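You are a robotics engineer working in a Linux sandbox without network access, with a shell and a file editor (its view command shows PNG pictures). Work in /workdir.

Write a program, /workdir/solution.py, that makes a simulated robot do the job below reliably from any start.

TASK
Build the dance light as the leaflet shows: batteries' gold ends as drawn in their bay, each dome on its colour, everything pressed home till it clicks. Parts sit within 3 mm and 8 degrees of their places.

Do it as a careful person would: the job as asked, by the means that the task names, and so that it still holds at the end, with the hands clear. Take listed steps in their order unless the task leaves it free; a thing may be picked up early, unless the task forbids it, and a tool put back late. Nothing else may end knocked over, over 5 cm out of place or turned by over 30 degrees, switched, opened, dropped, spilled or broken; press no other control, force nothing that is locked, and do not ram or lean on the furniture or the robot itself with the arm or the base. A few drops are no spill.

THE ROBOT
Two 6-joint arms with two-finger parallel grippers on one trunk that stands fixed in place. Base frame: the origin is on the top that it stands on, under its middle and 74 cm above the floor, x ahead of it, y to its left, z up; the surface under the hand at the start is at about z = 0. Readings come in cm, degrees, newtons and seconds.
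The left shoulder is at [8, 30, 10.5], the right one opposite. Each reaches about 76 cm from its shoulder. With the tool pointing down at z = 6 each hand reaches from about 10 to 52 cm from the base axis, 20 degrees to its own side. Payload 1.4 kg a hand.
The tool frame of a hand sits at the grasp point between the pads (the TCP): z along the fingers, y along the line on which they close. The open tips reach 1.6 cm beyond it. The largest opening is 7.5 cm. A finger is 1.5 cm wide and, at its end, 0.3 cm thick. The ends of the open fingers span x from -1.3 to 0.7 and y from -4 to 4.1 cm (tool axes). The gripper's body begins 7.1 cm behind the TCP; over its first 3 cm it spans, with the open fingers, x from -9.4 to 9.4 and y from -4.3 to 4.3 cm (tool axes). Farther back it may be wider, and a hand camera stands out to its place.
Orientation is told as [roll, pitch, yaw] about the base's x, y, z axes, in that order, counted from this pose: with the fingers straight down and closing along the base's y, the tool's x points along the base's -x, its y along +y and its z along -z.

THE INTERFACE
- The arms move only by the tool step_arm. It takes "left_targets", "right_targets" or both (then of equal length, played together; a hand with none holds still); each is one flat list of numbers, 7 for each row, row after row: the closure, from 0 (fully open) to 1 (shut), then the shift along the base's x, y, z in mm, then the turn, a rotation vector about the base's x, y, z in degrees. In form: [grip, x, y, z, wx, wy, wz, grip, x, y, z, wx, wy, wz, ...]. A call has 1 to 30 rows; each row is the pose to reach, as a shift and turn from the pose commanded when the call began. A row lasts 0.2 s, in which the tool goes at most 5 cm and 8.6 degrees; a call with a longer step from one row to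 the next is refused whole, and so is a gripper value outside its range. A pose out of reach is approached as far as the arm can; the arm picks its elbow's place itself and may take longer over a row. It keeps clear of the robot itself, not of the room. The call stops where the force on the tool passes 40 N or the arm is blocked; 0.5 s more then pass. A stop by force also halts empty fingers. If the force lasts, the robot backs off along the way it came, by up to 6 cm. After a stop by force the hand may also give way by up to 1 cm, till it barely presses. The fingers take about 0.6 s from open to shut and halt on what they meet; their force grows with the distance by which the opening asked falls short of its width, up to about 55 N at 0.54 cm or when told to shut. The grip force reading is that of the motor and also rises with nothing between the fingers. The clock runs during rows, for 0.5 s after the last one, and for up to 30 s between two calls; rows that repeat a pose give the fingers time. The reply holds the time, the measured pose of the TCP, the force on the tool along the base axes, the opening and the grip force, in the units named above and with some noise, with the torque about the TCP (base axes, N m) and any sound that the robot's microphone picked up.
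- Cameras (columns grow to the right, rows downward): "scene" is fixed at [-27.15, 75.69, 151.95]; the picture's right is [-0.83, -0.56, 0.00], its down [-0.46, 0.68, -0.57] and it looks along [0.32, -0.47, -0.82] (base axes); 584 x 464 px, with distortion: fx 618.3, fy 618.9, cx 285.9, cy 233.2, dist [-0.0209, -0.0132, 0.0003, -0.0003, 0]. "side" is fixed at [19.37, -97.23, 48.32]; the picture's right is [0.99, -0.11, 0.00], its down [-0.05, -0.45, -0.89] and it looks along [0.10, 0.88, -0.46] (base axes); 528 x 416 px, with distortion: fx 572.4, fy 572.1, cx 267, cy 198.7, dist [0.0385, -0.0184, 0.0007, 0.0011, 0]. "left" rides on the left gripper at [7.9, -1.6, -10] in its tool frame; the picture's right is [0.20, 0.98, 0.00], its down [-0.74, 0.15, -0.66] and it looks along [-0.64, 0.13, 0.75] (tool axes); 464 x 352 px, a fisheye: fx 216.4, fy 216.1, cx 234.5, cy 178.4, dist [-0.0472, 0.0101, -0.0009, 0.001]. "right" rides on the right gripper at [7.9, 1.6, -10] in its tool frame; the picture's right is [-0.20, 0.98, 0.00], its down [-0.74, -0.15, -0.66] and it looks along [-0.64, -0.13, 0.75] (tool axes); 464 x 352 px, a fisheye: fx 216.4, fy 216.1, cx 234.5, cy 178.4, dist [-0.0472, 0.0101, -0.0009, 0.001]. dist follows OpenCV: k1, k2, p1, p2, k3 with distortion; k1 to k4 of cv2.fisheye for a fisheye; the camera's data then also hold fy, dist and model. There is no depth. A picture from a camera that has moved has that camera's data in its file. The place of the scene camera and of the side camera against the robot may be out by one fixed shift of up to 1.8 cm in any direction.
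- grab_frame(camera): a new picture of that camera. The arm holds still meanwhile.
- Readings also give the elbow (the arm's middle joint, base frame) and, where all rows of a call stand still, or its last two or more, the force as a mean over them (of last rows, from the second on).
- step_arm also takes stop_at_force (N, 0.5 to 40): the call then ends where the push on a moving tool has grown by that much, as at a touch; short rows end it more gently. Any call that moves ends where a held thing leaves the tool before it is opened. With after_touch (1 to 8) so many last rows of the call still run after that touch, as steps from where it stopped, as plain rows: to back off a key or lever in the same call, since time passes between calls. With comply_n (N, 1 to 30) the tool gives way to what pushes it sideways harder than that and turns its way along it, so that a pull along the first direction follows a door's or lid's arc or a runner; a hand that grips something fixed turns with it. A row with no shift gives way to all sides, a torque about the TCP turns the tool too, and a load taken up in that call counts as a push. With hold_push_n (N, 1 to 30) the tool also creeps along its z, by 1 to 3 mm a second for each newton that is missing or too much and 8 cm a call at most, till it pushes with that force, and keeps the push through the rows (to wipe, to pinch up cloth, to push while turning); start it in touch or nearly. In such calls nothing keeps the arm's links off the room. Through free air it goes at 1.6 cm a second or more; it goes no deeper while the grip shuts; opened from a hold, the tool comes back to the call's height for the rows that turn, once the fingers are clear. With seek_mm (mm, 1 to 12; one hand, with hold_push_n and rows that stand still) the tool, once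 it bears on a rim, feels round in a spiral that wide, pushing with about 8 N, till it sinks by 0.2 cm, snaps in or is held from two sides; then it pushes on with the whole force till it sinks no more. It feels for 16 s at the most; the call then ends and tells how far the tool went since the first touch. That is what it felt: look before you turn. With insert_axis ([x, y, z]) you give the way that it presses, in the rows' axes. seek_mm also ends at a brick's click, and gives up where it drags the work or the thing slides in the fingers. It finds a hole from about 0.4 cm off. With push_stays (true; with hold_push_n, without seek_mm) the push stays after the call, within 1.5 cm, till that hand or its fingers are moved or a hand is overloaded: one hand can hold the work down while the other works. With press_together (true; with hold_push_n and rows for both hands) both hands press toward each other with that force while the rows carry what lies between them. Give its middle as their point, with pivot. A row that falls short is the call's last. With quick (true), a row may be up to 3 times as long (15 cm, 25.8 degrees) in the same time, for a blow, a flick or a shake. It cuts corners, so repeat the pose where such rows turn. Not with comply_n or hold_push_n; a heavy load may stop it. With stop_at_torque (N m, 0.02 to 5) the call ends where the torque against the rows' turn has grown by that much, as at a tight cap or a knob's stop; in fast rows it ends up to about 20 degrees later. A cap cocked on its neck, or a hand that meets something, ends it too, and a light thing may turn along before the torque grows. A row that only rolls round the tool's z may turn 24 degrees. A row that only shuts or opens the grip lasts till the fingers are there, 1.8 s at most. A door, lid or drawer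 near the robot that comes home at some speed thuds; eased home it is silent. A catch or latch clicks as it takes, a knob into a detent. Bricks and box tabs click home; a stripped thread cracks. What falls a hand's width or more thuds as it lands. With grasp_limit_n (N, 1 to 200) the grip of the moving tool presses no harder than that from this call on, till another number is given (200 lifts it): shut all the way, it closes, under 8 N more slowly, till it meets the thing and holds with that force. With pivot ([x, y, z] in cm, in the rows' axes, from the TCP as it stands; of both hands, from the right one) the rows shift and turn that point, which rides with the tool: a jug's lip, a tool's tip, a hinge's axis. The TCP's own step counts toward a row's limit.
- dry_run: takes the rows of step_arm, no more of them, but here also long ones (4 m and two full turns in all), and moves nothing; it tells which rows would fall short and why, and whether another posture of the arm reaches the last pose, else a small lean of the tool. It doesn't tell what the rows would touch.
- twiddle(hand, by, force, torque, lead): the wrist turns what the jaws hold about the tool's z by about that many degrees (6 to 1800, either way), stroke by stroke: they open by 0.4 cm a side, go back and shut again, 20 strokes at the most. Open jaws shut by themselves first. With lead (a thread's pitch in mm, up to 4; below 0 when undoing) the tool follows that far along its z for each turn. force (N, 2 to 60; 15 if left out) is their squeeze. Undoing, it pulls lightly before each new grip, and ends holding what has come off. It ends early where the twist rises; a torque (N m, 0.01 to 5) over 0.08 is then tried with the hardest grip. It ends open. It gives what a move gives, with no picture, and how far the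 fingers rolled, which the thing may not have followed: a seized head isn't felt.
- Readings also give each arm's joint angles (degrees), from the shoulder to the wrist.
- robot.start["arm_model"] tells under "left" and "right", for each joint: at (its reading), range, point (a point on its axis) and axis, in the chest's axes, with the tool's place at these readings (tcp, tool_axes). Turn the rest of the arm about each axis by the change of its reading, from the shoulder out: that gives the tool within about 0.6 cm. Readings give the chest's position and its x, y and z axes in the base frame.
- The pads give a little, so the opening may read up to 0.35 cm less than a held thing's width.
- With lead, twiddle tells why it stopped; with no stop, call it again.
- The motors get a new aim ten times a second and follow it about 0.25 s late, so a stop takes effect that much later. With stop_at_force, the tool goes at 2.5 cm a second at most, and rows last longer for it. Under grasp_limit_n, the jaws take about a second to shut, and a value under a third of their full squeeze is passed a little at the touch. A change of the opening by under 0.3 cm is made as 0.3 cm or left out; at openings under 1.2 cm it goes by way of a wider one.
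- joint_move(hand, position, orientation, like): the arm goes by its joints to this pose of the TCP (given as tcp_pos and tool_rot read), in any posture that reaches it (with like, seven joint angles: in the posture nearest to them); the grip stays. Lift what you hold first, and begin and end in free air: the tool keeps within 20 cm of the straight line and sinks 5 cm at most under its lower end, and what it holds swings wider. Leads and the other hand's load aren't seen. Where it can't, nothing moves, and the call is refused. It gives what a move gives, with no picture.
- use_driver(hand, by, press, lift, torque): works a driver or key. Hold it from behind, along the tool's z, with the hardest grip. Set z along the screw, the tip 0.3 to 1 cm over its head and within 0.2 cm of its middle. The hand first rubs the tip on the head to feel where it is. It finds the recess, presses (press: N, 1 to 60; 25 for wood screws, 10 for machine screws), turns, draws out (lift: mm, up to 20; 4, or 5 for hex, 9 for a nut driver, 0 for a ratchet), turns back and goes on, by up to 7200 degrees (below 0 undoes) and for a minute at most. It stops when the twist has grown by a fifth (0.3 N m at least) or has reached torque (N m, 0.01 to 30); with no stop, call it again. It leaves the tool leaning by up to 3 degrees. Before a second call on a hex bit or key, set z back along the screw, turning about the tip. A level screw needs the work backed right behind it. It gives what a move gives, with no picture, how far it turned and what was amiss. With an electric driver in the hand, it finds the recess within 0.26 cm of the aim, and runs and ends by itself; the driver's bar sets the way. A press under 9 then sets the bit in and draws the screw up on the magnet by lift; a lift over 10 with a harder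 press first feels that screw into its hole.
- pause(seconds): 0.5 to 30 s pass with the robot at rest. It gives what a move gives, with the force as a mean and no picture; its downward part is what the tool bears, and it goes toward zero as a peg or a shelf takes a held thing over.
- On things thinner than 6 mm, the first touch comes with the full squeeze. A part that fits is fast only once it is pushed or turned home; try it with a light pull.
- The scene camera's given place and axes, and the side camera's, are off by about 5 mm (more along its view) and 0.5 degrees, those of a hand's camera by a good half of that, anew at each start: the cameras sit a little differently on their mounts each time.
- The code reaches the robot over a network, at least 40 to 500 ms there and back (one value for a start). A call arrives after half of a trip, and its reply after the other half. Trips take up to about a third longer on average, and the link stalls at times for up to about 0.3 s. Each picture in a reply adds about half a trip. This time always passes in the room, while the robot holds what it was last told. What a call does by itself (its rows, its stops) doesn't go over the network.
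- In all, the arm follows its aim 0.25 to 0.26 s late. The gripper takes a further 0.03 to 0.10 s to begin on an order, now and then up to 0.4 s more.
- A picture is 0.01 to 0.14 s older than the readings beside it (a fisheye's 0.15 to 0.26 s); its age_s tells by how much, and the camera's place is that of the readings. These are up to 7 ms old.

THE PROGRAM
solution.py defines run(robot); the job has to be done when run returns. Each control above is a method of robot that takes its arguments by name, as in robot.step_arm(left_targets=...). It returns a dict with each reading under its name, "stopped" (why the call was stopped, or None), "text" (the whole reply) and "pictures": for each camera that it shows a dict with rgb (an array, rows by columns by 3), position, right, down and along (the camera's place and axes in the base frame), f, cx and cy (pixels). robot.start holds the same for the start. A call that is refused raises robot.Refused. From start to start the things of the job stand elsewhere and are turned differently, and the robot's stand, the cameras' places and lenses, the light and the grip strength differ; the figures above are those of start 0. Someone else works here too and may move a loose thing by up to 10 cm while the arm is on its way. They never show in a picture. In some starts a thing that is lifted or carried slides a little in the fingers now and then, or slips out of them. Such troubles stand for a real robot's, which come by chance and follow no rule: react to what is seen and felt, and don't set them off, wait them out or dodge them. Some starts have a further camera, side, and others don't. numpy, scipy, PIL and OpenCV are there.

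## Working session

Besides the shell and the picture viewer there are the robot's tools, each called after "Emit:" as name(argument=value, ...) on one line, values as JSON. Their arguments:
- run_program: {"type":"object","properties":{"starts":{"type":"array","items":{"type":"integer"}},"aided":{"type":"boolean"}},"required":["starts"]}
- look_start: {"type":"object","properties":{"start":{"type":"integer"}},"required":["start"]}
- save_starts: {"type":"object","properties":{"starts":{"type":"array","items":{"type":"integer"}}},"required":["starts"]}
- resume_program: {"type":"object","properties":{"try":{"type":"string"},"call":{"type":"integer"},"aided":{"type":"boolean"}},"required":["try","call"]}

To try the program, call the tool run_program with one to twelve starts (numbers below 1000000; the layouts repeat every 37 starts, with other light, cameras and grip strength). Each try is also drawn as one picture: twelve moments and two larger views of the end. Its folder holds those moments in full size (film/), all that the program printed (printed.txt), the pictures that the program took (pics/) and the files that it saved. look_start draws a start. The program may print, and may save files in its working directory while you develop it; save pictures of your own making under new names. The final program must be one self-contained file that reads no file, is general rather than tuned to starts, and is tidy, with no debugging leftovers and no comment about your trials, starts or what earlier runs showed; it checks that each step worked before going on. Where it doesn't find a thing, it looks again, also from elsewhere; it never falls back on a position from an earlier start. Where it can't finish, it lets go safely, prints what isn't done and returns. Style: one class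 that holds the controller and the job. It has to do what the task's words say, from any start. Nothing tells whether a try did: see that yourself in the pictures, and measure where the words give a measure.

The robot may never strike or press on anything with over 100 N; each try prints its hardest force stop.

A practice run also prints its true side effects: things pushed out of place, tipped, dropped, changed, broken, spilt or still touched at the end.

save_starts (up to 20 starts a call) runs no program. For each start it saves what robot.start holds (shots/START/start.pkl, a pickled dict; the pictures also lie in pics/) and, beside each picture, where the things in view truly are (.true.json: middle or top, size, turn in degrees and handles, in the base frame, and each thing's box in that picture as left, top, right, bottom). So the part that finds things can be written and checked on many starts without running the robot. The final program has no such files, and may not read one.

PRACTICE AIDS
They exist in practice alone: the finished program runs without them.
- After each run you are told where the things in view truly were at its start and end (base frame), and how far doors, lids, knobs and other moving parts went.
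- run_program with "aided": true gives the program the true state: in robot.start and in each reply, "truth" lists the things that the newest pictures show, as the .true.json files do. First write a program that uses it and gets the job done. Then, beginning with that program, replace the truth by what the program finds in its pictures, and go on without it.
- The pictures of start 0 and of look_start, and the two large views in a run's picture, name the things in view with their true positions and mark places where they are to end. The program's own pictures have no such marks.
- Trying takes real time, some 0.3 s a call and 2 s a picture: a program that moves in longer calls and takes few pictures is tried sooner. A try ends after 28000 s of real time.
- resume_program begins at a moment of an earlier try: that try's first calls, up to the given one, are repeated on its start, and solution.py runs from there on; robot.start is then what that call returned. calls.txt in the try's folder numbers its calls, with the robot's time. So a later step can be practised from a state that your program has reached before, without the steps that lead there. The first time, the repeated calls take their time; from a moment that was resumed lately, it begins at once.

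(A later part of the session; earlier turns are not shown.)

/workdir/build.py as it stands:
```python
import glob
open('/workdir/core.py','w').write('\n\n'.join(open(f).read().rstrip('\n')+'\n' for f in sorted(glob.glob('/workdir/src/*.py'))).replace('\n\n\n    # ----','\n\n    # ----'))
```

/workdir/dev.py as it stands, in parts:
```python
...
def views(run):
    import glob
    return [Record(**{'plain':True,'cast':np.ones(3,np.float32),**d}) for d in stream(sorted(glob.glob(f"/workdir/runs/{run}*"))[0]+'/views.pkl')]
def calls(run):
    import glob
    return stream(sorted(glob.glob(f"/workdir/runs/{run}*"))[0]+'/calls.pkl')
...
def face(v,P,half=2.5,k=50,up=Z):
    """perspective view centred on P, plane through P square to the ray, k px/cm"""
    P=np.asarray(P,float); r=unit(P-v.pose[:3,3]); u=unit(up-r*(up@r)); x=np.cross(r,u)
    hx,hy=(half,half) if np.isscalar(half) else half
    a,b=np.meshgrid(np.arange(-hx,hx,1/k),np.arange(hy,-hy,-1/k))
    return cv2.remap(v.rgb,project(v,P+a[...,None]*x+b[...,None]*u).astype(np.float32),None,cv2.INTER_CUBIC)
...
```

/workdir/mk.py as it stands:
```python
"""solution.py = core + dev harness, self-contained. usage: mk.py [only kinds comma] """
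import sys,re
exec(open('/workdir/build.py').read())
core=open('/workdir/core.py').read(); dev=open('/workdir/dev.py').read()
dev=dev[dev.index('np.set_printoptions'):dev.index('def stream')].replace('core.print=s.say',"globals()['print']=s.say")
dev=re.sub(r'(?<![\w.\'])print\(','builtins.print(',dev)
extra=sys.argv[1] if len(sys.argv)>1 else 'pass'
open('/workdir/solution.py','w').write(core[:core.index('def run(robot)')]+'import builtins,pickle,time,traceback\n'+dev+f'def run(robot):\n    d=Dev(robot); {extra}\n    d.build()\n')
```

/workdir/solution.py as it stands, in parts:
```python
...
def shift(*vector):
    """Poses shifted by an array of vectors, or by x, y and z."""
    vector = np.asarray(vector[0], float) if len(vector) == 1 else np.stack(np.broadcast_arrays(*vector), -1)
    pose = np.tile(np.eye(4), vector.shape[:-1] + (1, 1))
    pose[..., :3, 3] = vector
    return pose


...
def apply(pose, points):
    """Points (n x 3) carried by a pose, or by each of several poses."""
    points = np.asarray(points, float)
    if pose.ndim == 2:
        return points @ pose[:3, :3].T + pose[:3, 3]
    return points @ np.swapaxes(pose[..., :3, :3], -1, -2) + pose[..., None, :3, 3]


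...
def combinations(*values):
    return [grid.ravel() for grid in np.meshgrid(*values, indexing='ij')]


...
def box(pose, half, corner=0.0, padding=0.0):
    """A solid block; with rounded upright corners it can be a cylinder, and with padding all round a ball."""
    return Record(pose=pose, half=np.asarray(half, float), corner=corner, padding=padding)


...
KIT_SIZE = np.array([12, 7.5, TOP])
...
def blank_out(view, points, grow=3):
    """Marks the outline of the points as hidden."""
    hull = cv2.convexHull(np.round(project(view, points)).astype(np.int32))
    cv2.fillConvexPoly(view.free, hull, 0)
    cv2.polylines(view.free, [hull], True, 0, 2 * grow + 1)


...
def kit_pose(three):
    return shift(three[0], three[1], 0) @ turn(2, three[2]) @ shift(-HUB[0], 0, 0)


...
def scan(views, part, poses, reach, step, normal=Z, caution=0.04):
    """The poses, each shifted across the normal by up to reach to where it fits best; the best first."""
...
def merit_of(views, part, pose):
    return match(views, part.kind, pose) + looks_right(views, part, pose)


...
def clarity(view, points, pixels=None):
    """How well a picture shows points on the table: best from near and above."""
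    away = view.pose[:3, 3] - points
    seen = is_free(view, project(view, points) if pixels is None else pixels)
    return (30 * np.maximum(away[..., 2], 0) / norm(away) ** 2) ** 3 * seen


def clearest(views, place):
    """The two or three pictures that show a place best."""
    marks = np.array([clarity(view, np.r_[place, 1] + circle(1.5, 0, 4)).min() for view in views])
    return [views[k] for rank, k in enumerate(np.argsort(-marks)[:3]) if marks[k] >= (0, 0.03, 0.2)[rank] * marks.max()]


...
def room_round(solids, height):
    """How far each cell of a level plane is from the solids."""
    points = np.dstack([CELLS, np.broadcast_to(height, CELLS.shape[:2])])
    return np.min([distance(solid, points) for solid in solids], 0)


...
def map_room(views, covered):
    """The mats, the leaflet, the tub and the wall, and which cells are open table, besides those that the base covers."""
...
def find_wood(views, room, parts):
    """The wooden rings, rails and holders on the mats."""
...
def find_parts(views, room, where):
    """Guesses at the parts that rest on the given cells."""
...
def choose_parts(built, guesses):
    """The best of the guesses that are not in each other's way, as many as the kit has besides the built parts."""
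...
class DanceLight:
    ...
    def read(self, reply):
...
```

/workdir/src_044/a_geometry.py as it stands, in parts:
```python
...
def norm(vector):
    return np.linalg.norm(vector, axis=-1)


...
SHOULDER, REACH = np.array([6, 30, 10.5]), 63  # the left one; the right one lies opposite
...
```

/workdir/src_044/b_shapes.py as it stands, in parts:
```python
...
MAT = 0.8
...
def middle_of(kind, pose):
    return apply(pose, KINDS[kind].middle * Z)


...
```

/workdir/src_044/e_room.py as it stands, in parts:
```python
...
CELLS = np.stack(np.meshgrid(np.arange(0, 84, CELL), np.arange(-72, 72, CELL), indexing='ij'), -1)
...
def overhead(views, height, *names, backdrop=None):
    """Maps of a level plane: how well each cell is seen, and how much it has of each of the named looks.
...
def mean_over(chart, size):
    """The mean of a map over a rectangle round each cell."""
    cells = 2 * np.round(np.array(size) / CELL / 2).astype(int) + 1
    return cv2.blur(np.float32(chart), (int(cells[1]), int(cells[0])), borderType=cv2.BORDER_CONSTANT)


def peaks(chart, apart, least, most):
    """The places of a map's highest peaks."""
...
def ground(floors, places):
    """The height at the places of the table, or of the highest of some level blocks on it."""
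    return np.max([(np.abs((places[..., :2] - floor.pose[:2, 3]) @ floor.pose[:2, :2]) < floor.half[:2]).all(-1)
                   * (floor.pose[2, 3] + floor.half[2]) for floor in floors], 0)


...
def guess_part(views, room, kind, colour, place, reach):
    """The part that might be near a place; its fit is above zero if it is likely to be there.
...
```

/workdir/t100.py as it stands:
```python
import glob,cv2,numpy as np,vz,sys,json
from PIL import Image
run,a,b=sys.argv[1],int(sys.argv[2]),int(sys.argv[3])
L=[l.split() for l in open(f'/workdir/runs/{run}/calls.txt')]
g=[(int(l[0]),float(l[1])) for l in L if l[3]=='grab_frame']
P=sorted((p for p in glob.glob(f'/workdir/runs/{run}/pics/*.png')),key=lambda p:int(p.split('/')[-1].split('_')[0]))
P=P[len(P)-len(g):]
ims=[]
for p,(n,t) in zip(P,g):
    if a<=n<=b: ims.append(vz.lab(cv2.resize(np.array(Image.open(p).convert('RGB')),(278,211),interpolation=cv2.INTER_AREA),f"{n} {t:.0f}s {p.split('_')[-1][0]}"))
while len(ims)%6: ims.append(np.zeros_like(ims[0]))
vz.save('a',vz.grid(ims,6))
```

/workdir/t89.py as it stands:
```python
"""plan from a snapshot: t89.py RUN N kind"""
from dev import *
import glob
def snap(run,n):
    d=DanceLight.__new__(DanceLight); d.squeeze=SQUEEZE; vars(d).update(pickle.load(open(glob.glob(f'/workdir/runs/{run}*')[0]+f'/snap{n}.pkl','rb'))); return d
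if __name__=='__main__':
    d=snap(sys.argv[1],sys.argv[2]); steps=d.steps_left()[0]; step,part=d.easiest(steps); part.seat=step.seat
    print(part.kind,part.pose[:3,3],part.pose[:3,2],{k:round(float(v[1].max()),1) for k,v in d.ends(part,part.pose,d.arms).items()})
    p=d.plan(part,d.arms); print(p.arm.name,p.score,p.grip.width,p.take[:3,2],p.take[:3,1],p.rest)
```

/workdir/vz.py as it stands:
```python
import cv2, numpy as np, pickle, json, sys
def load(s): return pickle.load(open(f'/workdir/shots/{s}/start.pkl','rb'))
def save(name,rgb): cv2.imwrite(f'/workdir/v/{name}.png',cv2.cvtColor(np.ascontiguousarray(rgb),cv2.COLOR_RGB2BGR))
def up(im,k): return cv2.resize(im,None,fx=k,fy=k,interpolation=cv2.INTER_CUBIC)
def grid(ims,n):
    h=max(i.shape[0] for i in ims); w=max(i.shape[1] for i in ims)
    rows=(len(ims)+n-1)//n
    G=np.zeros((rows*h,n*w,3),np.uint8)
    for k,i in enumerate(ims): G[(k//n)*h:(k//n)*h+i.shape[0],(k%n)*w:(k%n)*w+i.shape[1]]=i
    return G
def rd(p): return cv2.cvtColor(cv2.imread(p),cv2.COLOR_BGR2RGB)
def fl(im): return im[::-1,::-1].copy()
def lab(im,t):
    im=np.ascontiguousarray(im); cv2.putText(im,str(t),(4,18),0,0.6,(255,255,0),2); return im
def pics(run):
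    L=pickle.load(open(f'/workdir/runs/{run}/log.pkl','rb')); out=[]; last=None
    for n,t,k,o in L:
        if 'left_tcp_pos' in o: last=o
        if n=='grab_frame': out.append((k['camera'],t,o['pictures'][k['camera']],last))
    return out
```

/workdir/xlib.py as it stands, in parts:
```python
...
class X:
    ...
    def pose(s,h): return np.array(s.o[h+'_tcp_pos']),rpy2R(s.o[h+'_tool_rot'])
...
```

View /workdir/v/a.png

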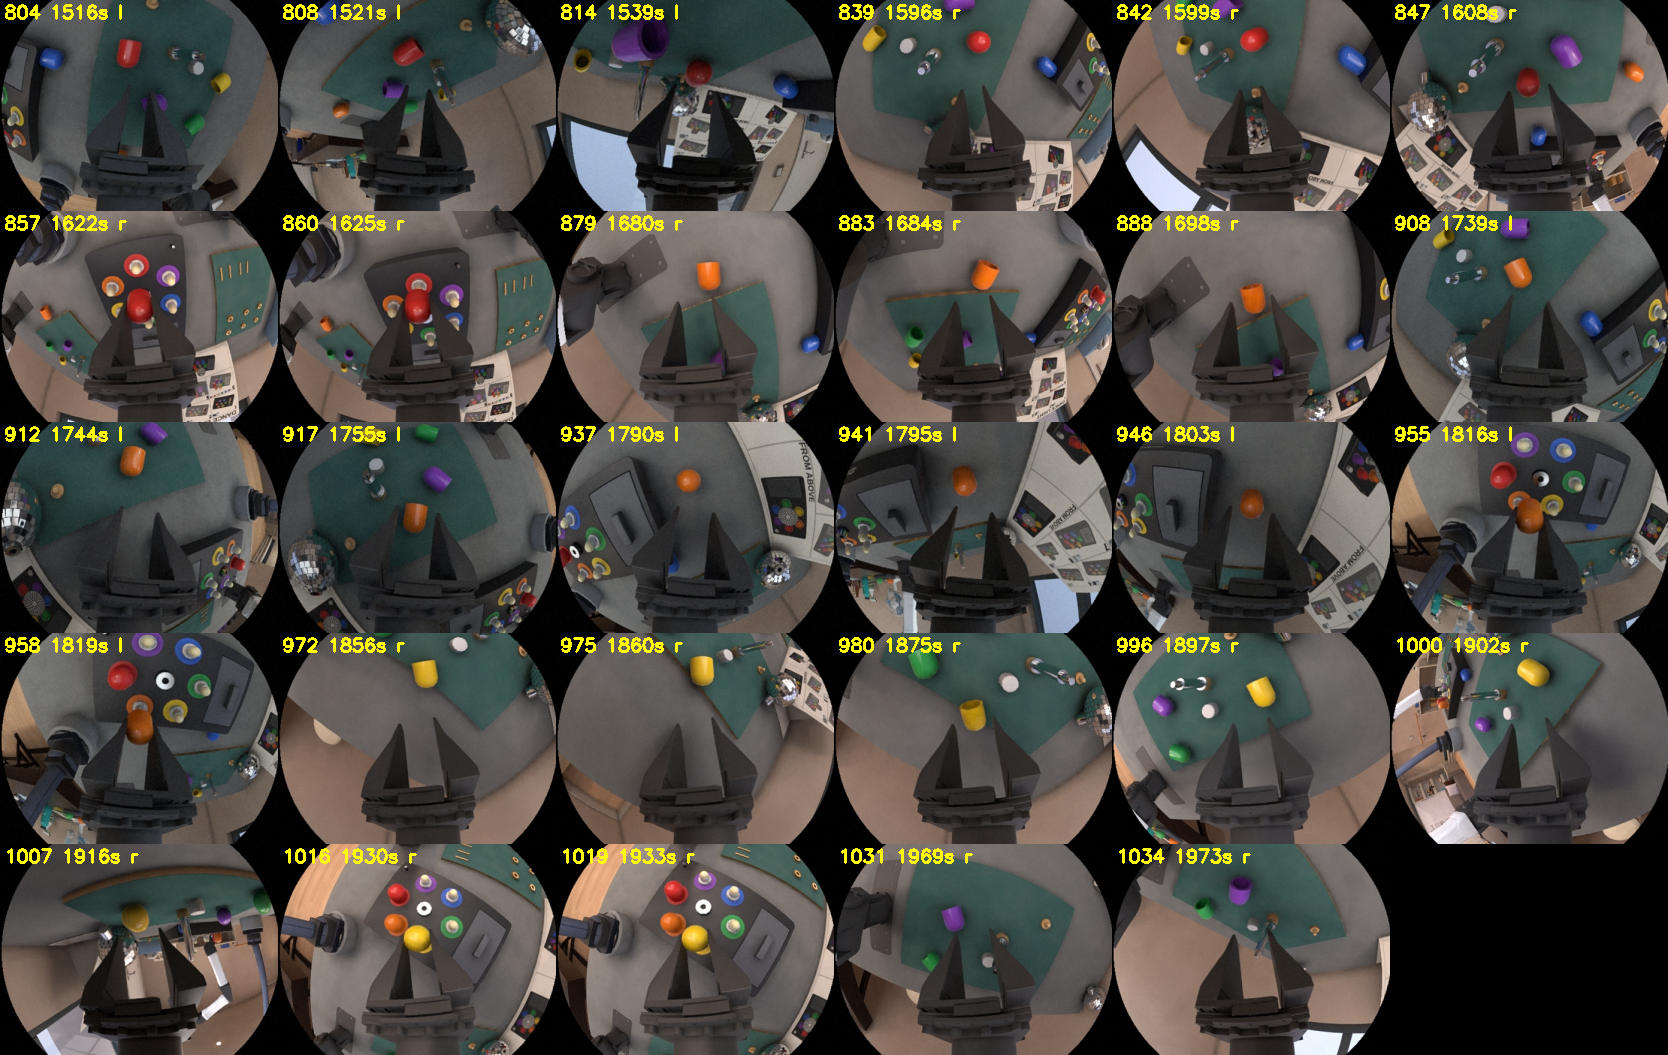

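```bash
cd /workdir; python3 - <<'E'
L=[l.split() for l in open('/workdir/runs/044_start101/calls.txt')]
J=[int(l[0]) for l in L if l[3]=='joint_move']
print(J[:45]); print([(a,b) for a,b in zip(J,J[1:]) if b-a<5 and not any(l[3]=='grab_frame' for l in L[a:b])])
E
python3 t100.py 044_start101 1 130
```

```text
[31, 61, 88, 118, 253, 293, 648, 711, 831, 834, 836, 905, 969, 1036, 1038, 1065, 1092, 1101, 1194, 1223, 1265, 1301, 1342, 1379, 1422, 1435, 1437, 1464, 1488, 1497, 1499, 1501, 1530, 1557, 1567, 1584, 1586, 1612, 1635, 1644, 1656, 1658, 1688, 1714, 1728]
[(831, 834), (834, 836), (1036, 1038), (1435, 1437), (1497, 1499), (1499, 1501), (1584, 1586), (1656, 1658), (1746, 1748), (1826, 1828), (1897, 1899), (2065, 2067), (2234, 2236), (2236, 2238)]
```

View /workdir/v/a.png

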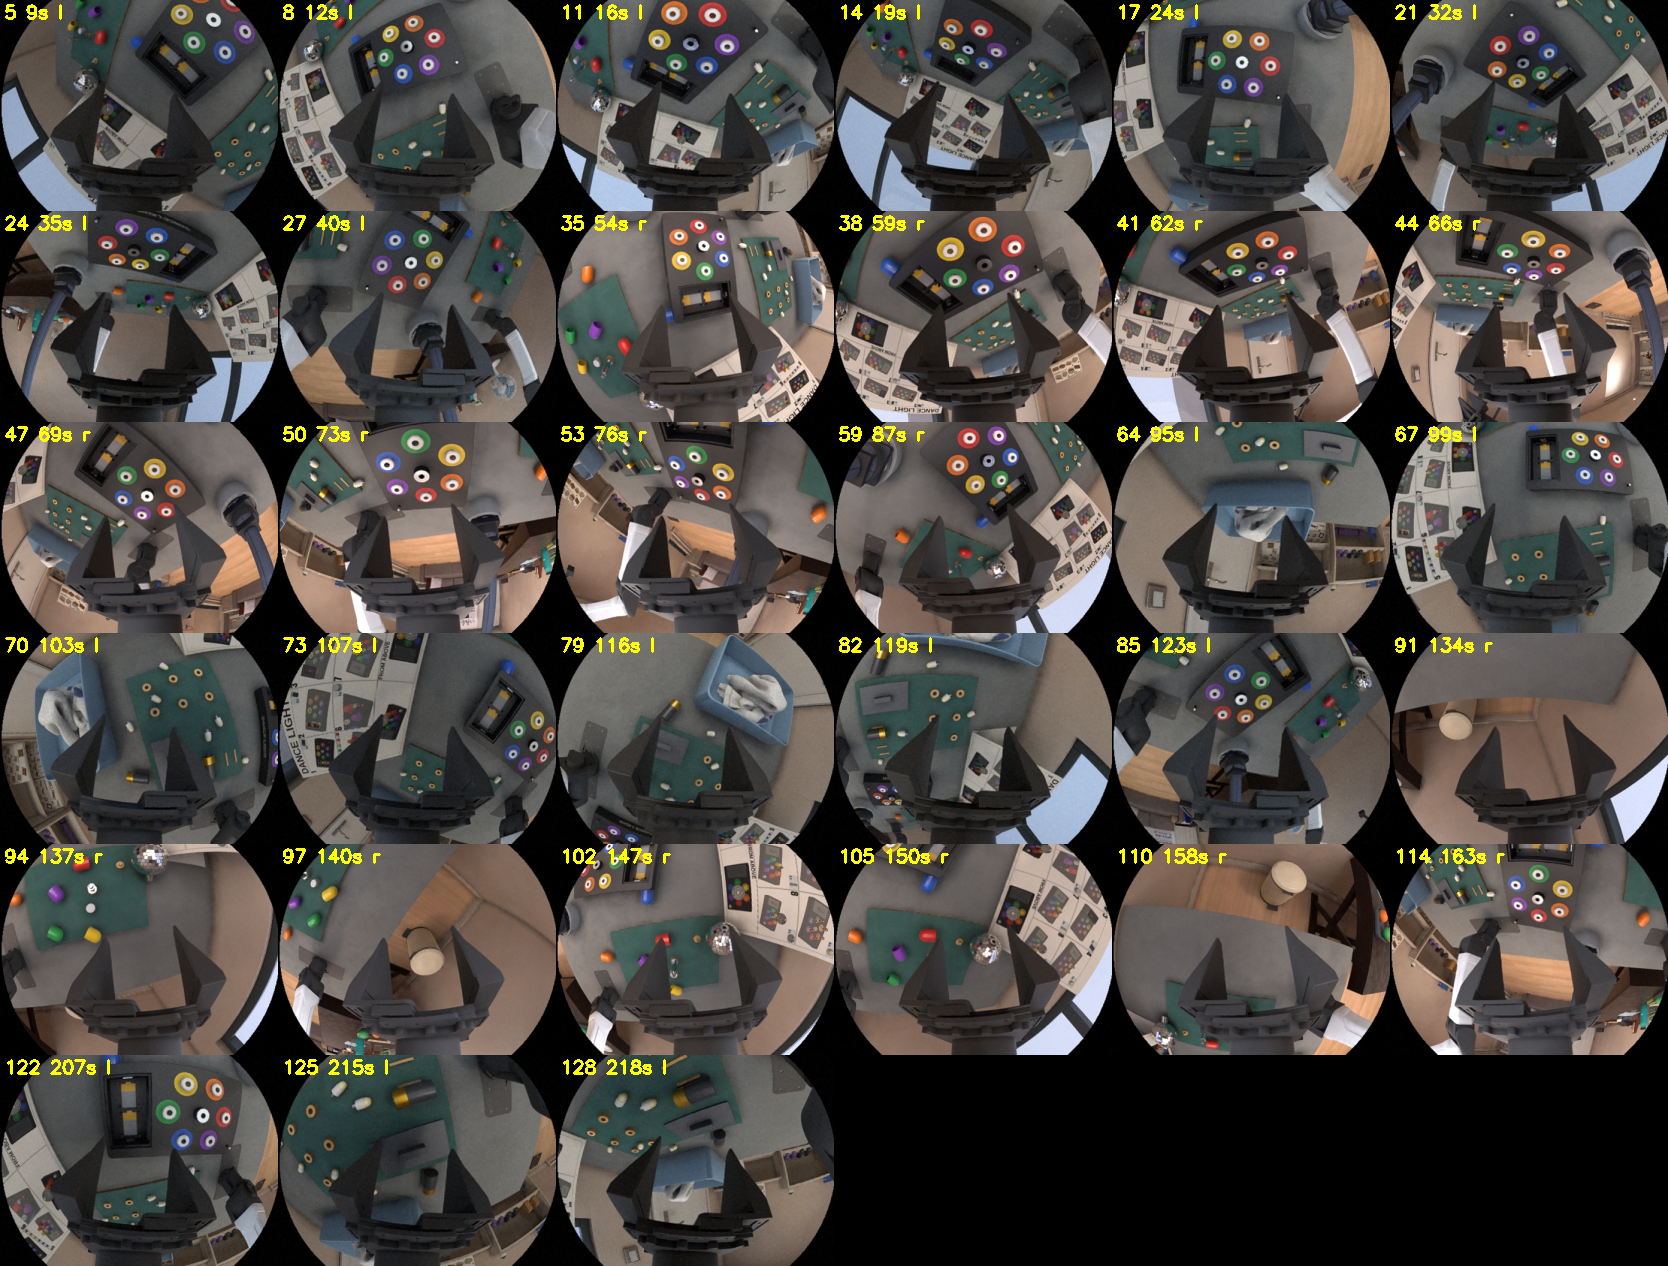

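```bash
cd /workdir; for f in runs/04[012]_*/log.txt; do echo -n "$(echo $f | cut -c6-17) "; grep -m1 stock $f | grep -o "spindle:[^ ]*" | tr '\n' ' '; grep "===== spindle" $f | head -1 | sed 's/.*\] \[/[/' | tr '\n' ' '; grep -c "spindle is\|no spindle" $f; done; python3 mk.py "d.only=('none',)"
```

```text
040_start63/ 0
040_start64/ 0
041_start100 spindle:0.11@32,-19 [ 31.96 -18.77   2.01] 0
041_start73/ spindle:0.23@36,-23 [ 35.48 -22.52   2.15] 0
041_start74/ spindle:0.36@39,-33 [ 38.76 -33.55   2.  ] 0
041_start77/ spindle:0.12@38,-14 [ 38.01 -13.68   2.01] 0
041_start78/ spindle:0.14@37,-33 [ 37.3  -33.57   2.14] 0
041_start80/ spindle:0.29@34,-19 [ 33.74 -18.67   2.12] 0
041_start83/ spindle:0.27@38,-19 [ 37.98 -19.26   2.05] 0
041_start84/ spindle:0.21@37,-34 [ 37.25 -34.1    2.12] 0
041_start85/ spindle:0.36@33,-19 [ 33.13 -18.73   1.97] 0
041_start86/ spindle:0.23@37,-24 [ 36.66 -23.89   2.08] 0
041_start87/ spindle:0.06@38,-24 [ 37.74 -24.05   2.14] 0
041_start88/ spindle:0.18@37,-34 [ 37.34 -33.63   2.11] 0
042_start75/ spindle:0.04@38,-24 [ 38.17 -24.28   2.02] 0
042_start76/ spindle:0.06@39,-23 [ 38.47 -23.39   2.  ] 0
042_start79/ spindle:0.13@37,-33 0
042_start81/ spindle:0.15@37,-24 [ 37.35 -23.51   2.08] 0
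042_start82/ spindle:0.12@37,-23 [ 37.44 -23.25   2.09] 0
042_start89/ spindle:-0.02@49,30 [ 37.55 -34.22   1.99] 0
042_start90/ spindle:0.1@27,22 [ 37.77 -24.61   2.  ] 0
042_start91/ spindle:0.05@35,-23 0
042_start92/ spindle:0.16@37,-19 0
042_start93/ spindle:0.22@33,-23 [ 32.91 -23.51   2.1 ] 0
042_start94/ spindle:0.26@38,-24 [ 38.35 -24.45   2.05] 0
042_start95/ spindle:0.17@33,-29 [ 32.33 -29.2    2.09] 0
```

Emit:
run_program(starts=[101])

```text
start 101: the program ran to its end; ended at 205 s after 127 calls; force stops 0; side effects: none; picture: runs/045_start101/film.png
truly, at the start (base frame, cm): dance light base middle [20.5, 9.2, 2.6], turned 168.0 degrees; battery middle [20.5, 33.2, 2.1], turned -90.0 degrees; battery middle [22.0, 48.9, 1.3], turned -18.0 degrees; battery cover middle [23.0, 41.0, 1.7], turned -90.0 degrees; led bulb middle [18.4, 23.5, 0.9], turned -47.0 degrees; led bulb middle [37.3, 40.2, 1.5], turned 131.0 degrees; led bulb middle [33.5, 47.6, 0.7], turned 105.0 degrees; led bulb middle [26.8, 31.9, 1.5], turned 82.0 degrees; led bulb middle [28.9, 28.6, 1.5], turned 105.0 degrees; led bulb middle [44.5, 35.8, 1.5], turned 110.0 degrees; red dome middle [31.1, -12.8, 2.2], turned 93.0 degrees; orange dome middle [13.0, -15.2, 1.4], turned 71.0 degrees; yellow dome middle [31.7, -28.9, 2.2], turned -131.0 degrees; green dome middle [23.2, -26.5, 2.2], turned -129.0 degrees; blue dome middle [28.9, -2.0, 1.4], turned -9.0 degrees; purple dome middle [25.1, -18.1, 2.2], turned 31.0 degrees
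truly, at the end (base frame, cm): dance light base middle [20.5, 9.2, 2.6], turned 168.0 degrees; battery middle [20.5, 33.2, 2.1], turned -90.0 degrees; battery middle [22.0, 48.9, 1.3], turned -18.0 degrees; battery cover middle [23.0, 41.0, 1.7], turned -90.0 degrees; led bulb middle [18.4, 23.5, 0.9], turned -47.0 degrees; led bulb middle [37.3, 40.2, 1.5], turned 131.0 degrees; led bulb middle [33.5, 47.6, 0.7], turned 105.0 degrees; led bulb middle [26.8, 31.9, 1.5], turned 82.0 degrees; led bulb middle [28.9, 28.6, 1.5], turned 105.0 degrees; led bulb middle [44.5, 35.8, 1.5], turned 110.0 degrees; red dome middle [31.1, -12.8, 2.2], turned 93.0 degrees; orange dome middle [13.0, -15.2, 1.4], turned 71.0 degrees; yellow dome middle [31.7, -28.9, 2.2], turned -131.0 degrees; green dome middle [23.2, -26.5, 2.2], turned -129.0 degrees; blue dome middle [28.9, -2.0, 1.4], turned -9.0 degrees; speed wheel middle [32.1, -22.9, 1.7], turned 159.0 degrees
[127] The dance light is built.
```

```bash
cd /workdir; cp final_044.py solution.py; grep stock runs/045_start101/log.txt
```

```text
[118 166s] stock bulb:0.52@38,40 bulb:0.51@45,35 bulb:0.49@29,28 bulb:0.46@34,48 bulb:0.45@27,32 cover:0.44@24,41 yellow:0.4@32,-29 red:0.39@31,-13 orange:0.37@13,-15 purple:0.37@25,-18 knob:0.35@33,-19 bulb:0.33@19,24 green:0.23@23,-26 battery:0.2@21,33 ball:0.15@46,-14 battery:0.05@23,49 blue:-0.01@29,-1
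```

```bash
cd /workdir; cat > t101.py <<'E'
from t89 import *
import vz,re,core
def survey(run):
    """first survey's views as take_stock has them"""
    log=open(glob.glob(f'/workdir/runs/{run}*')[0]+'/log.txt').read()
    n=int(re.search(r'\[(\d+) \d+s\] stock',log).group(1))
    V=[v for v in views(run) if v.call<=n]
    kit=kit_pose(V[-1].state[34:]); out=[]
    # calibration views come first: 8 per arm
    arms=[v.arm for v in V]; k=[i for i in range(1,len(V)) if arms[i]!=arms[i-1]]
    L,R=V[k[1]:k[2]][:-1],V[k[2]:][:-1]
    V=L+R
    for v in V: blank_out(v, apply(kit, KIT_SIZE * np.stack(combinations((-1, 0, 1), (-1, 0, 1), (0, 1)), 1)), 1)
    covered = room_round([box(kit, KIT_SIZE)], 1) < 0
    return V,kit,covered
if __name__=='__main__':
    run=sys.argv[1]; V,kit,cov=survey(run); room=map_room(V,cov); g=find_parts(V,room,~cov)
    for r in core.DEBUG:
        if r[0] in('spindle','knob') and r[2][1]<0: print(*r)
    loose=choose_parts([],g); W=find_wood(V,room,loose); print([(w.pose[:2,3],w.half[:2]) for w in W if w.pose[1,3]<0])
    P=np.array([float(x) for x in sys.argv[2:4]]); ims=[]
    part=Record(kind='spindle',colour=None)
    for v in V:
        if clarity(v,np.r_[P,1][None])[0]>0:
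            p=scan([v],part,[shift(*P,2.0)],1.5,.1)[0]; print(v.call,clarity(v,np.r_[P,1][None]),p[:3,3],round(merit_of([v],part,p),2))
            ims.append(vz.lab(face(v,np.r_[P,4],6,25),str(v.call)))
    print([v.call for v in clearest(V,P)])
    while len(ims)%4: ims.append(np.zeros_like(ims[0]))
    vz.save('a',vz.grid(ims,4))
E
export OMP_NUM_THREADS=1; time python3 t101.py 045_start101 32.8 -19
```

```text
knob None [ 32.   -22.75] 0.99 0.34 [ 32.34 -22.89   1.7 ] [0. 0. 1.]
knob None [ 66.25 -14.  ] 0.86 -0.36 [ 66.26 -13.38   1.  ] [-0.96  0.28 -0.  ]
knob None [ 32.75 -18.75] 0.85 0.35 [ 33.1  -18.79   1.71] [ 0. -0. -1.]
knob None [ 59.75 -14.  ] 0.82 -0.52 [ 59.12 -13.83   0.88] [ 0. -0.  1.]
knob None [ 66.25 -16.  ] 0.63 -0.66 [ 66.07 -16.34   1.  ] [-0.95  0.33 -0.  ]
knob None [ 66.25 -18.  ] 0.61 -0.68 [ 66.05 -18.28   1.01] [-0.95  0.32 -0.  ]
knob None [ 64.5 -14.5] 0.61 -0.73 [ 63.14 -13.53   0.86] [-0. -0. -1.]
spindle None [28.25 -1.75] 0.62 -0.45 [29.09 -1.87  0.75] [ 0.    1.   -0.06]
spindle None [30.   -2.25] 0.59 -0.29 [29.52 -2.01  0.75] [ 0.    1.   -0.06]
spindle None [29.5  -0.75] 0.53 -0.45 [29.5  -0.75  0.75] [ 1.    0.   -0.06]
spindle None [28.75 -3.25] 0.52 -0.2 [28.94 -2.67  3.83] [0.02 0.02 1.  ]
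[(array([ 39.38, -14.12]), array([0.75, 1.  ]))]
80 [0.03] [ 33.3 -18.3   2. ] 0.2
94 [1.07] [ 33.2 -19.    2. ] 0.93
102 [0.43] [ 31.4 -18.4   2. ] 0.1
[94]
real	0m28.145s
user	0m28.184s
sys	0m0.674s
```

View /workdir/v/a.png

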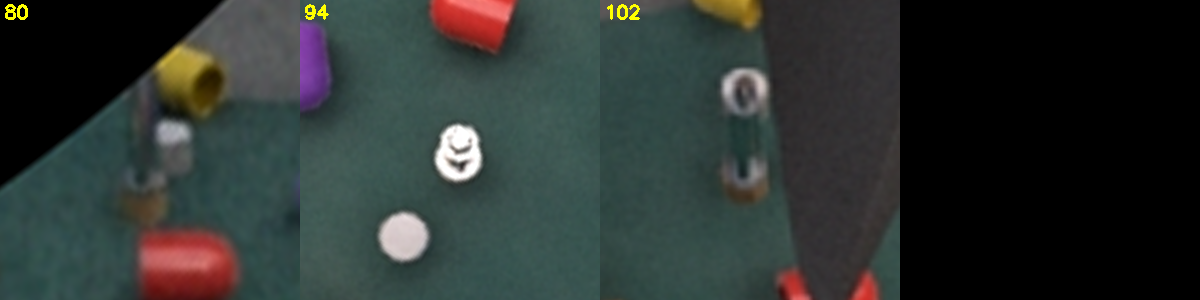

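```bash
cd /workdir; cat > t102.py <<'E'
from t101 import *
from multiprocessing import Pool
def one(run):
    cv2.setNumThreads(1); t=time.time()
    log=open(f'/workdir/runs/{run}/log.txt').read()
    m=re.search(r'===== spindle.*\] \[(.*)\]',log); m2=re.search(r'spindle:\S+@(\d+),(-\d+)',log)
    P=np.array([33.2,-19]) if '045' in run else np.array(m.group(1).split()[:2],float) if m else np.array(m2.groups(),float)
    V,kit,cov=survey(run); room=map_room(V,cov); level=ground(room.floors,CELLS)
    pale,wood,mat,table,edges=overhead(V,level+1.2,'pale','wood','mat','table','glitter',backdrop=room.open)[1:]
    odd = mean_over(0.5 * edges + 0.5 * np.where(level > 0, 1 - mat, 1 - table) - wood, (1.5, 1.5))
    odd *= (mean_over(room.open, (6, 6)) > 0.99) * (1 - 3 * np.abs(mean_over(level, (3, 3)) - level))
    space=~cov&room.open&(norm(np.abs(CELLS) - SHOULDER[:2]) < REACH)
    hold=mean_over(overhead(V,MAT+.6,'wood')[1],(1,1))*(mean_over(level,(1.5,1.5))>.99*MAT)
    out=[]
    for name,chart,least,most,reach in (('pale',mean_over(pale,(1,1)),.25,16,.8),('wood',hold,.25,20,1.2),('odd',odd*(norm(CELLS-P)<2),.5,2,1.2)):
        R=[]
        for place in peaks(chart*space,1.3*max(reach,1.4),least,most):
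            g=guess_part(clearest(V,place),room,'spindle',None,place,reach); mid=middle_of('spindle',g.pose)
            R.append((norm(mid[:2]-P)<1.3 and g.pose[2,2]>.9,g.fit,g.pose[2,2]>.9,mid[:2].round()))
        tr=max([r[1] for r in R if r[0]],default=np.nan); ph=max([r for r in R if not r[0]],key=lambda r:r[1],default=(0,np.nan,0,0))
        pu=max([r[1] for r in R if not r[0] and r[2]],default=np.nan)
        out.append(f'{name}({len(R)}) {tr:.2f} ph {ph[1]:.2f} up {pu:.2f}')
    return f"{run[1:3]}_{run[9:]} {P.round()} views {len(clearest(V,P))} | "+' | '.join(out)+f' {time.time()-t:.0f}s'
if __name__=='__main__':
    runs=['045_start101','042_start89','042_start90','042_start75','042_start76','042_start91','041_start87','041_start100','041_start77','041_start85','041_start73','042_start94']
    with Pool(2) as p:
        for r in p.imap(one,runs): print(r,flush=True)
E
export OMP_NUM_THREADS=1; time python3 t102.py; python3 t100.py 044_start101 1424 1435; cp v/a.png v/b.png; python3 - <<'E'
import subprocess,numpy as np
from PIL import Image
ims=[]
for a,b in ((1424,1436),(1558,1586),(1636,1658),(1715,1748),(1801,1828),(1885,1899),(1951,1975)):
    subprocess.run(['python3','/workdir/t100.py','044_start101',str(a),str(b)]); ims.append(np.array(Image.open('/workdir/v/a.png'))[:211])
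Image.fromarray(np.vstack(ims)).save('/workdir/v/a.png')
E
```

```text
45_101 [ 33. -19.] views 1 | pale(16) 0.51 ph 0.26 up 0.26 | wood(11) nan ph -0.04 up -0.04 | odd(1) 0.51 ph nan up nan 20s
42_89 [ 38. -34.] views 2 | pale(16) nan ph 0.04 up 0.04 | wood(9) nan ph 0.21 up 0.21 | odd(1) -0.03 ph nan up nan 24s
42_90 [ 38. -25.] views 3 | pale(16) nan ph 0.00 up 0.00 | wood(8) nan ph 0.18 up 0.18 | odd(1) 0.04 ph nan up nan 24s
42_75 [ 38. -24.] views 3 | pale(16) nan ph 0.26 up 0.26 | wood(8) nan ph 0.16 up 0.16 | odd(1) 0.04 ph nan up nan 24s
42_76 [ 38. -23.] views 3 | pale(16) nan ph 0.03 up 0.03 | wood(10) nan ph 0.03 up 0.03 | odd(1) 0.06 ph nan up nan 25s
42_91 [ 35. -23.] views 3 | pale(16) nan ph 0.14 up 0.14 | wood(7) nan ph 0.10 up 0.10 | odd(1) 0.05 ph nan up nan 19s
41_87 [ 38. -24.] views 3 | pale(16) nan ph -0.04 up -0.04 | wood(12) nan ph 0.07 up -0.02 | odd(1) 0.06 ph nan up nan 22s
41_100 [ 32. -19.] views 3 | pale(16) nan ph -0.05 up -0.05 | wood(10) nan ph -0.08 up -0.08 | odd(1) 0.11 ph nan up nan 22s
41_77 [ 38. -14.] views 2 | pale(16) 0.26 ph 0.03 up 0.03 | wood(8) nan ph 0.09 up 0.09 | odd(1) 0.12 ph nan up nan 21s
41_85 [ 33. -19.] views 2 | pale(16) 0.36 ph 0.21 up 0.21 | wood(9) nan ph 0.03 up 0.03 | odd(1) 0.36 ph nan up nan 20s
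41_73 [ 35. -23.] views 3 | pale(16) 0.23 ph -0.03 up -0.03 | wood(9) nan ph -0.03 up -0.03 | odd(1) 0.23 ph nan up nan 21s
42_94 [ 38. -24.] views 2 | pale(16) 0.26 ph -0.14 up -0.14 | wood(11) nan ph -0.13 up -0.14 | odd(1) 0.26 ph nan up nan 24s
real	2m14.652s
user	4m12.045s
sys	0m3.549s
```

View /workdir/v/a.png

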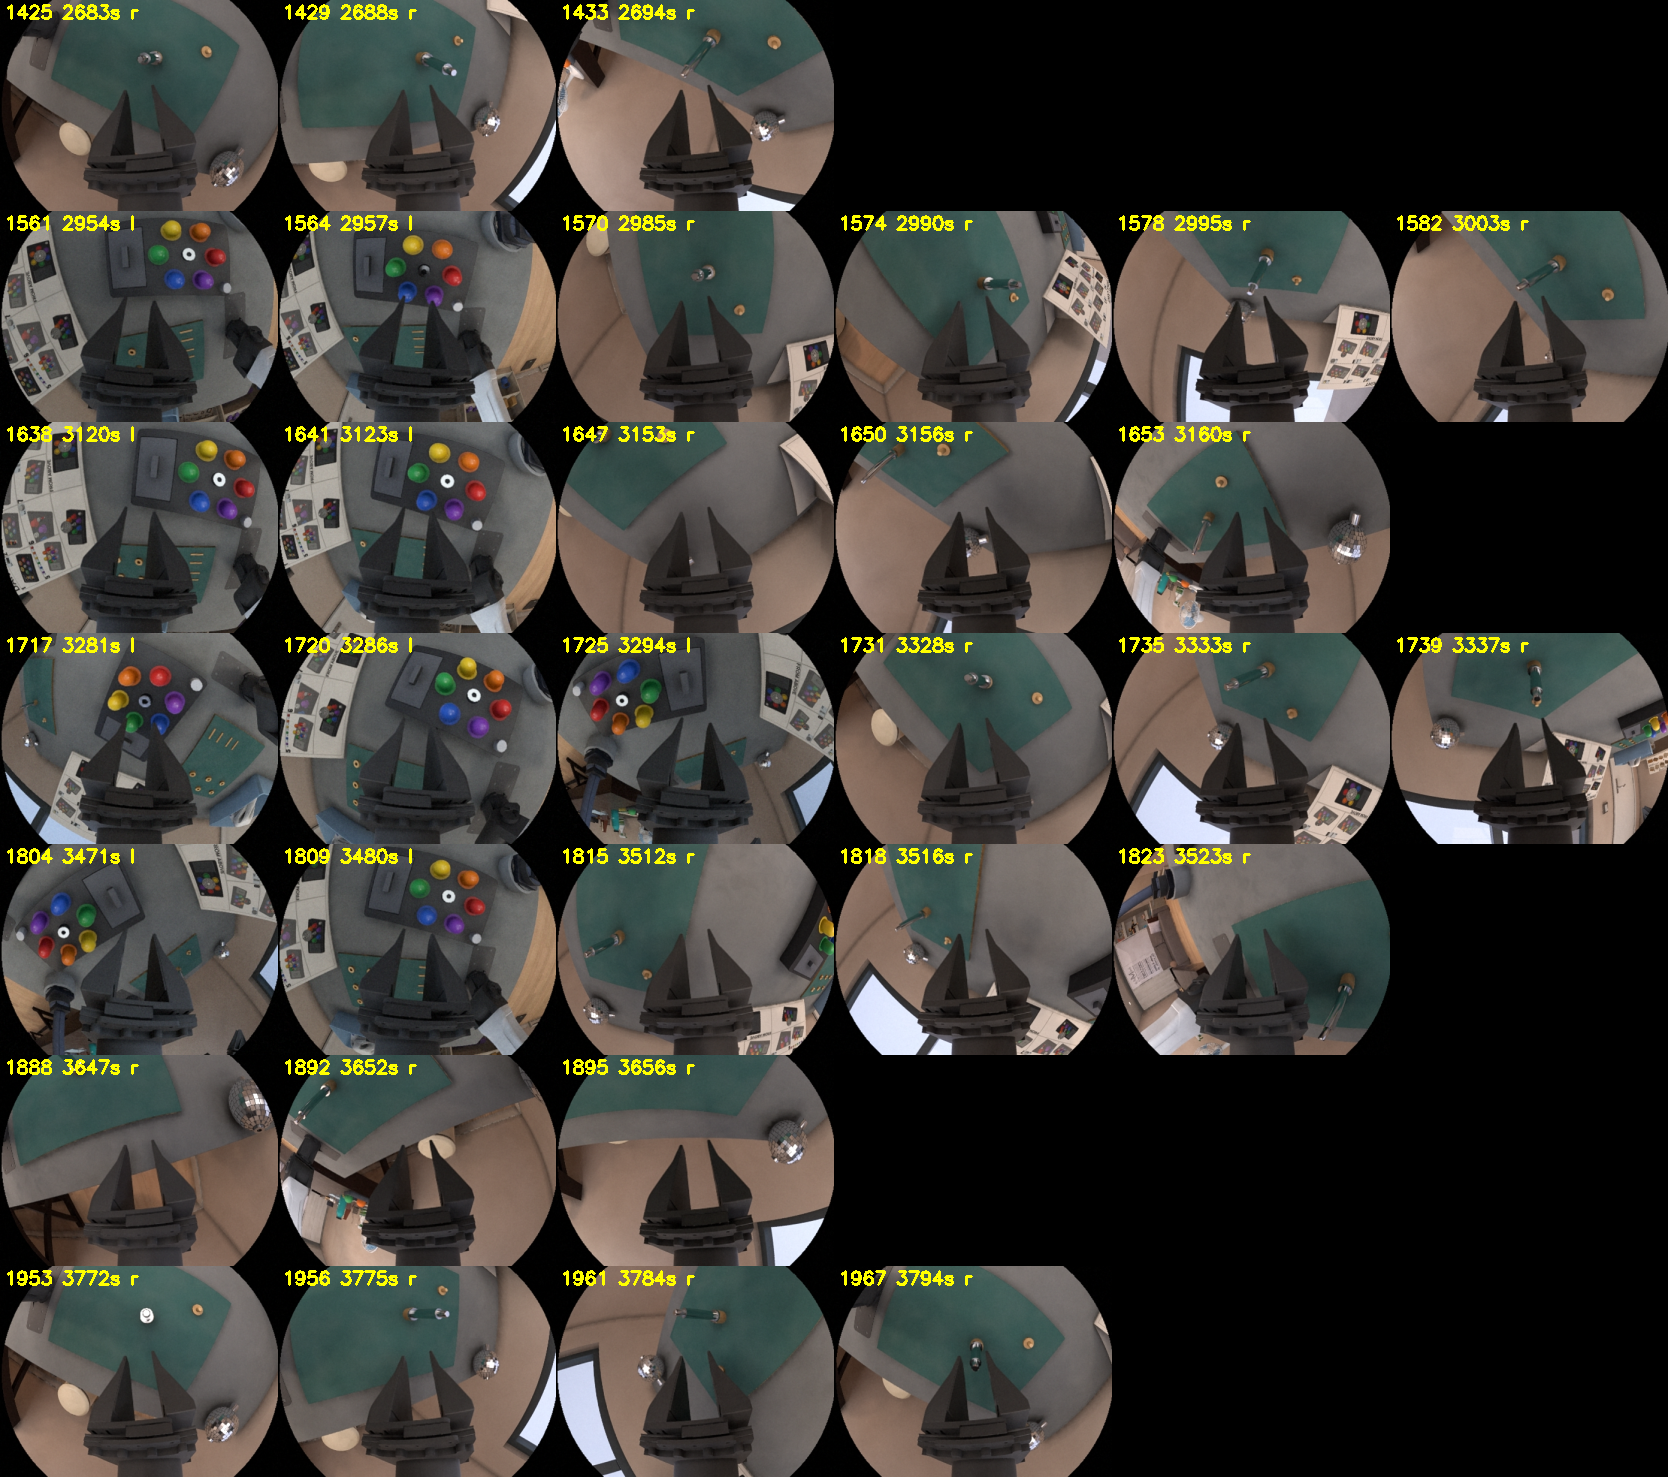

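```bash
cd /workdir; cmp solution.py final_044.py && echo "solution = final_044"; for f in runs/04[12]_*/log.txt; do echo -n "$(echo $f | cut -c6-17) "; awk '/=====/{s=($0~/spindle/)} s&&/inspect/{printf "%s:%s ",$4,$(NF-1)} s&&/hover/{printf "h%s ",$(NF-3)} s&&/Setback/{printf "| "}' $f; echo; done
```

```text
solution = final_044
041_start100 3:0.69 h0.49 
041_start73/ 3:0.62 h0.61 
041_start74/ 3:0.65 h0.58 
041_start77/ 3:0.61 h0.86 
041_start78/ 3:0.7 h0.69 
041_start80/ 3:0.59 4:0.58 h0.54 
041_start83/ 3:0.6 h0.62 
041_start84/ 3:0.75 h0.57 
041_start85/ 3:0.68 h0.51 
041_start86/ 3:0.67 h0.52 
041_start87/ 3:0.6 4:0.64 h0.36 
041_start88/ 3:0.65 h0.55 
042_start75/ 3:0.54 4:0.64 h0.64 
042_start76/ 3:0.65 h0.61 
042_start79/ 
042_start81/ 3:0.72 h0.49 
042_start82/ 3:0.53 4:0.44 h0.42 
042_start89/ 3:0.69 h0.47 
042_start90/ 3:0.64 h0.44 
042_start91/ 
042_start92/ 
042_start93/ 3:0.77 h0.6 | 3:0.72 | 3:0.72 h0.69 | 3:0.67 h0.92 | 3:0.7 | 3:0.59 4:0.65 h0.54 | 3:0.69 h0.92 | | | 
042_start94/ 3:0.73 h0.62 
042_start95/ 3:0.57 4:0.51 h0.57 
```

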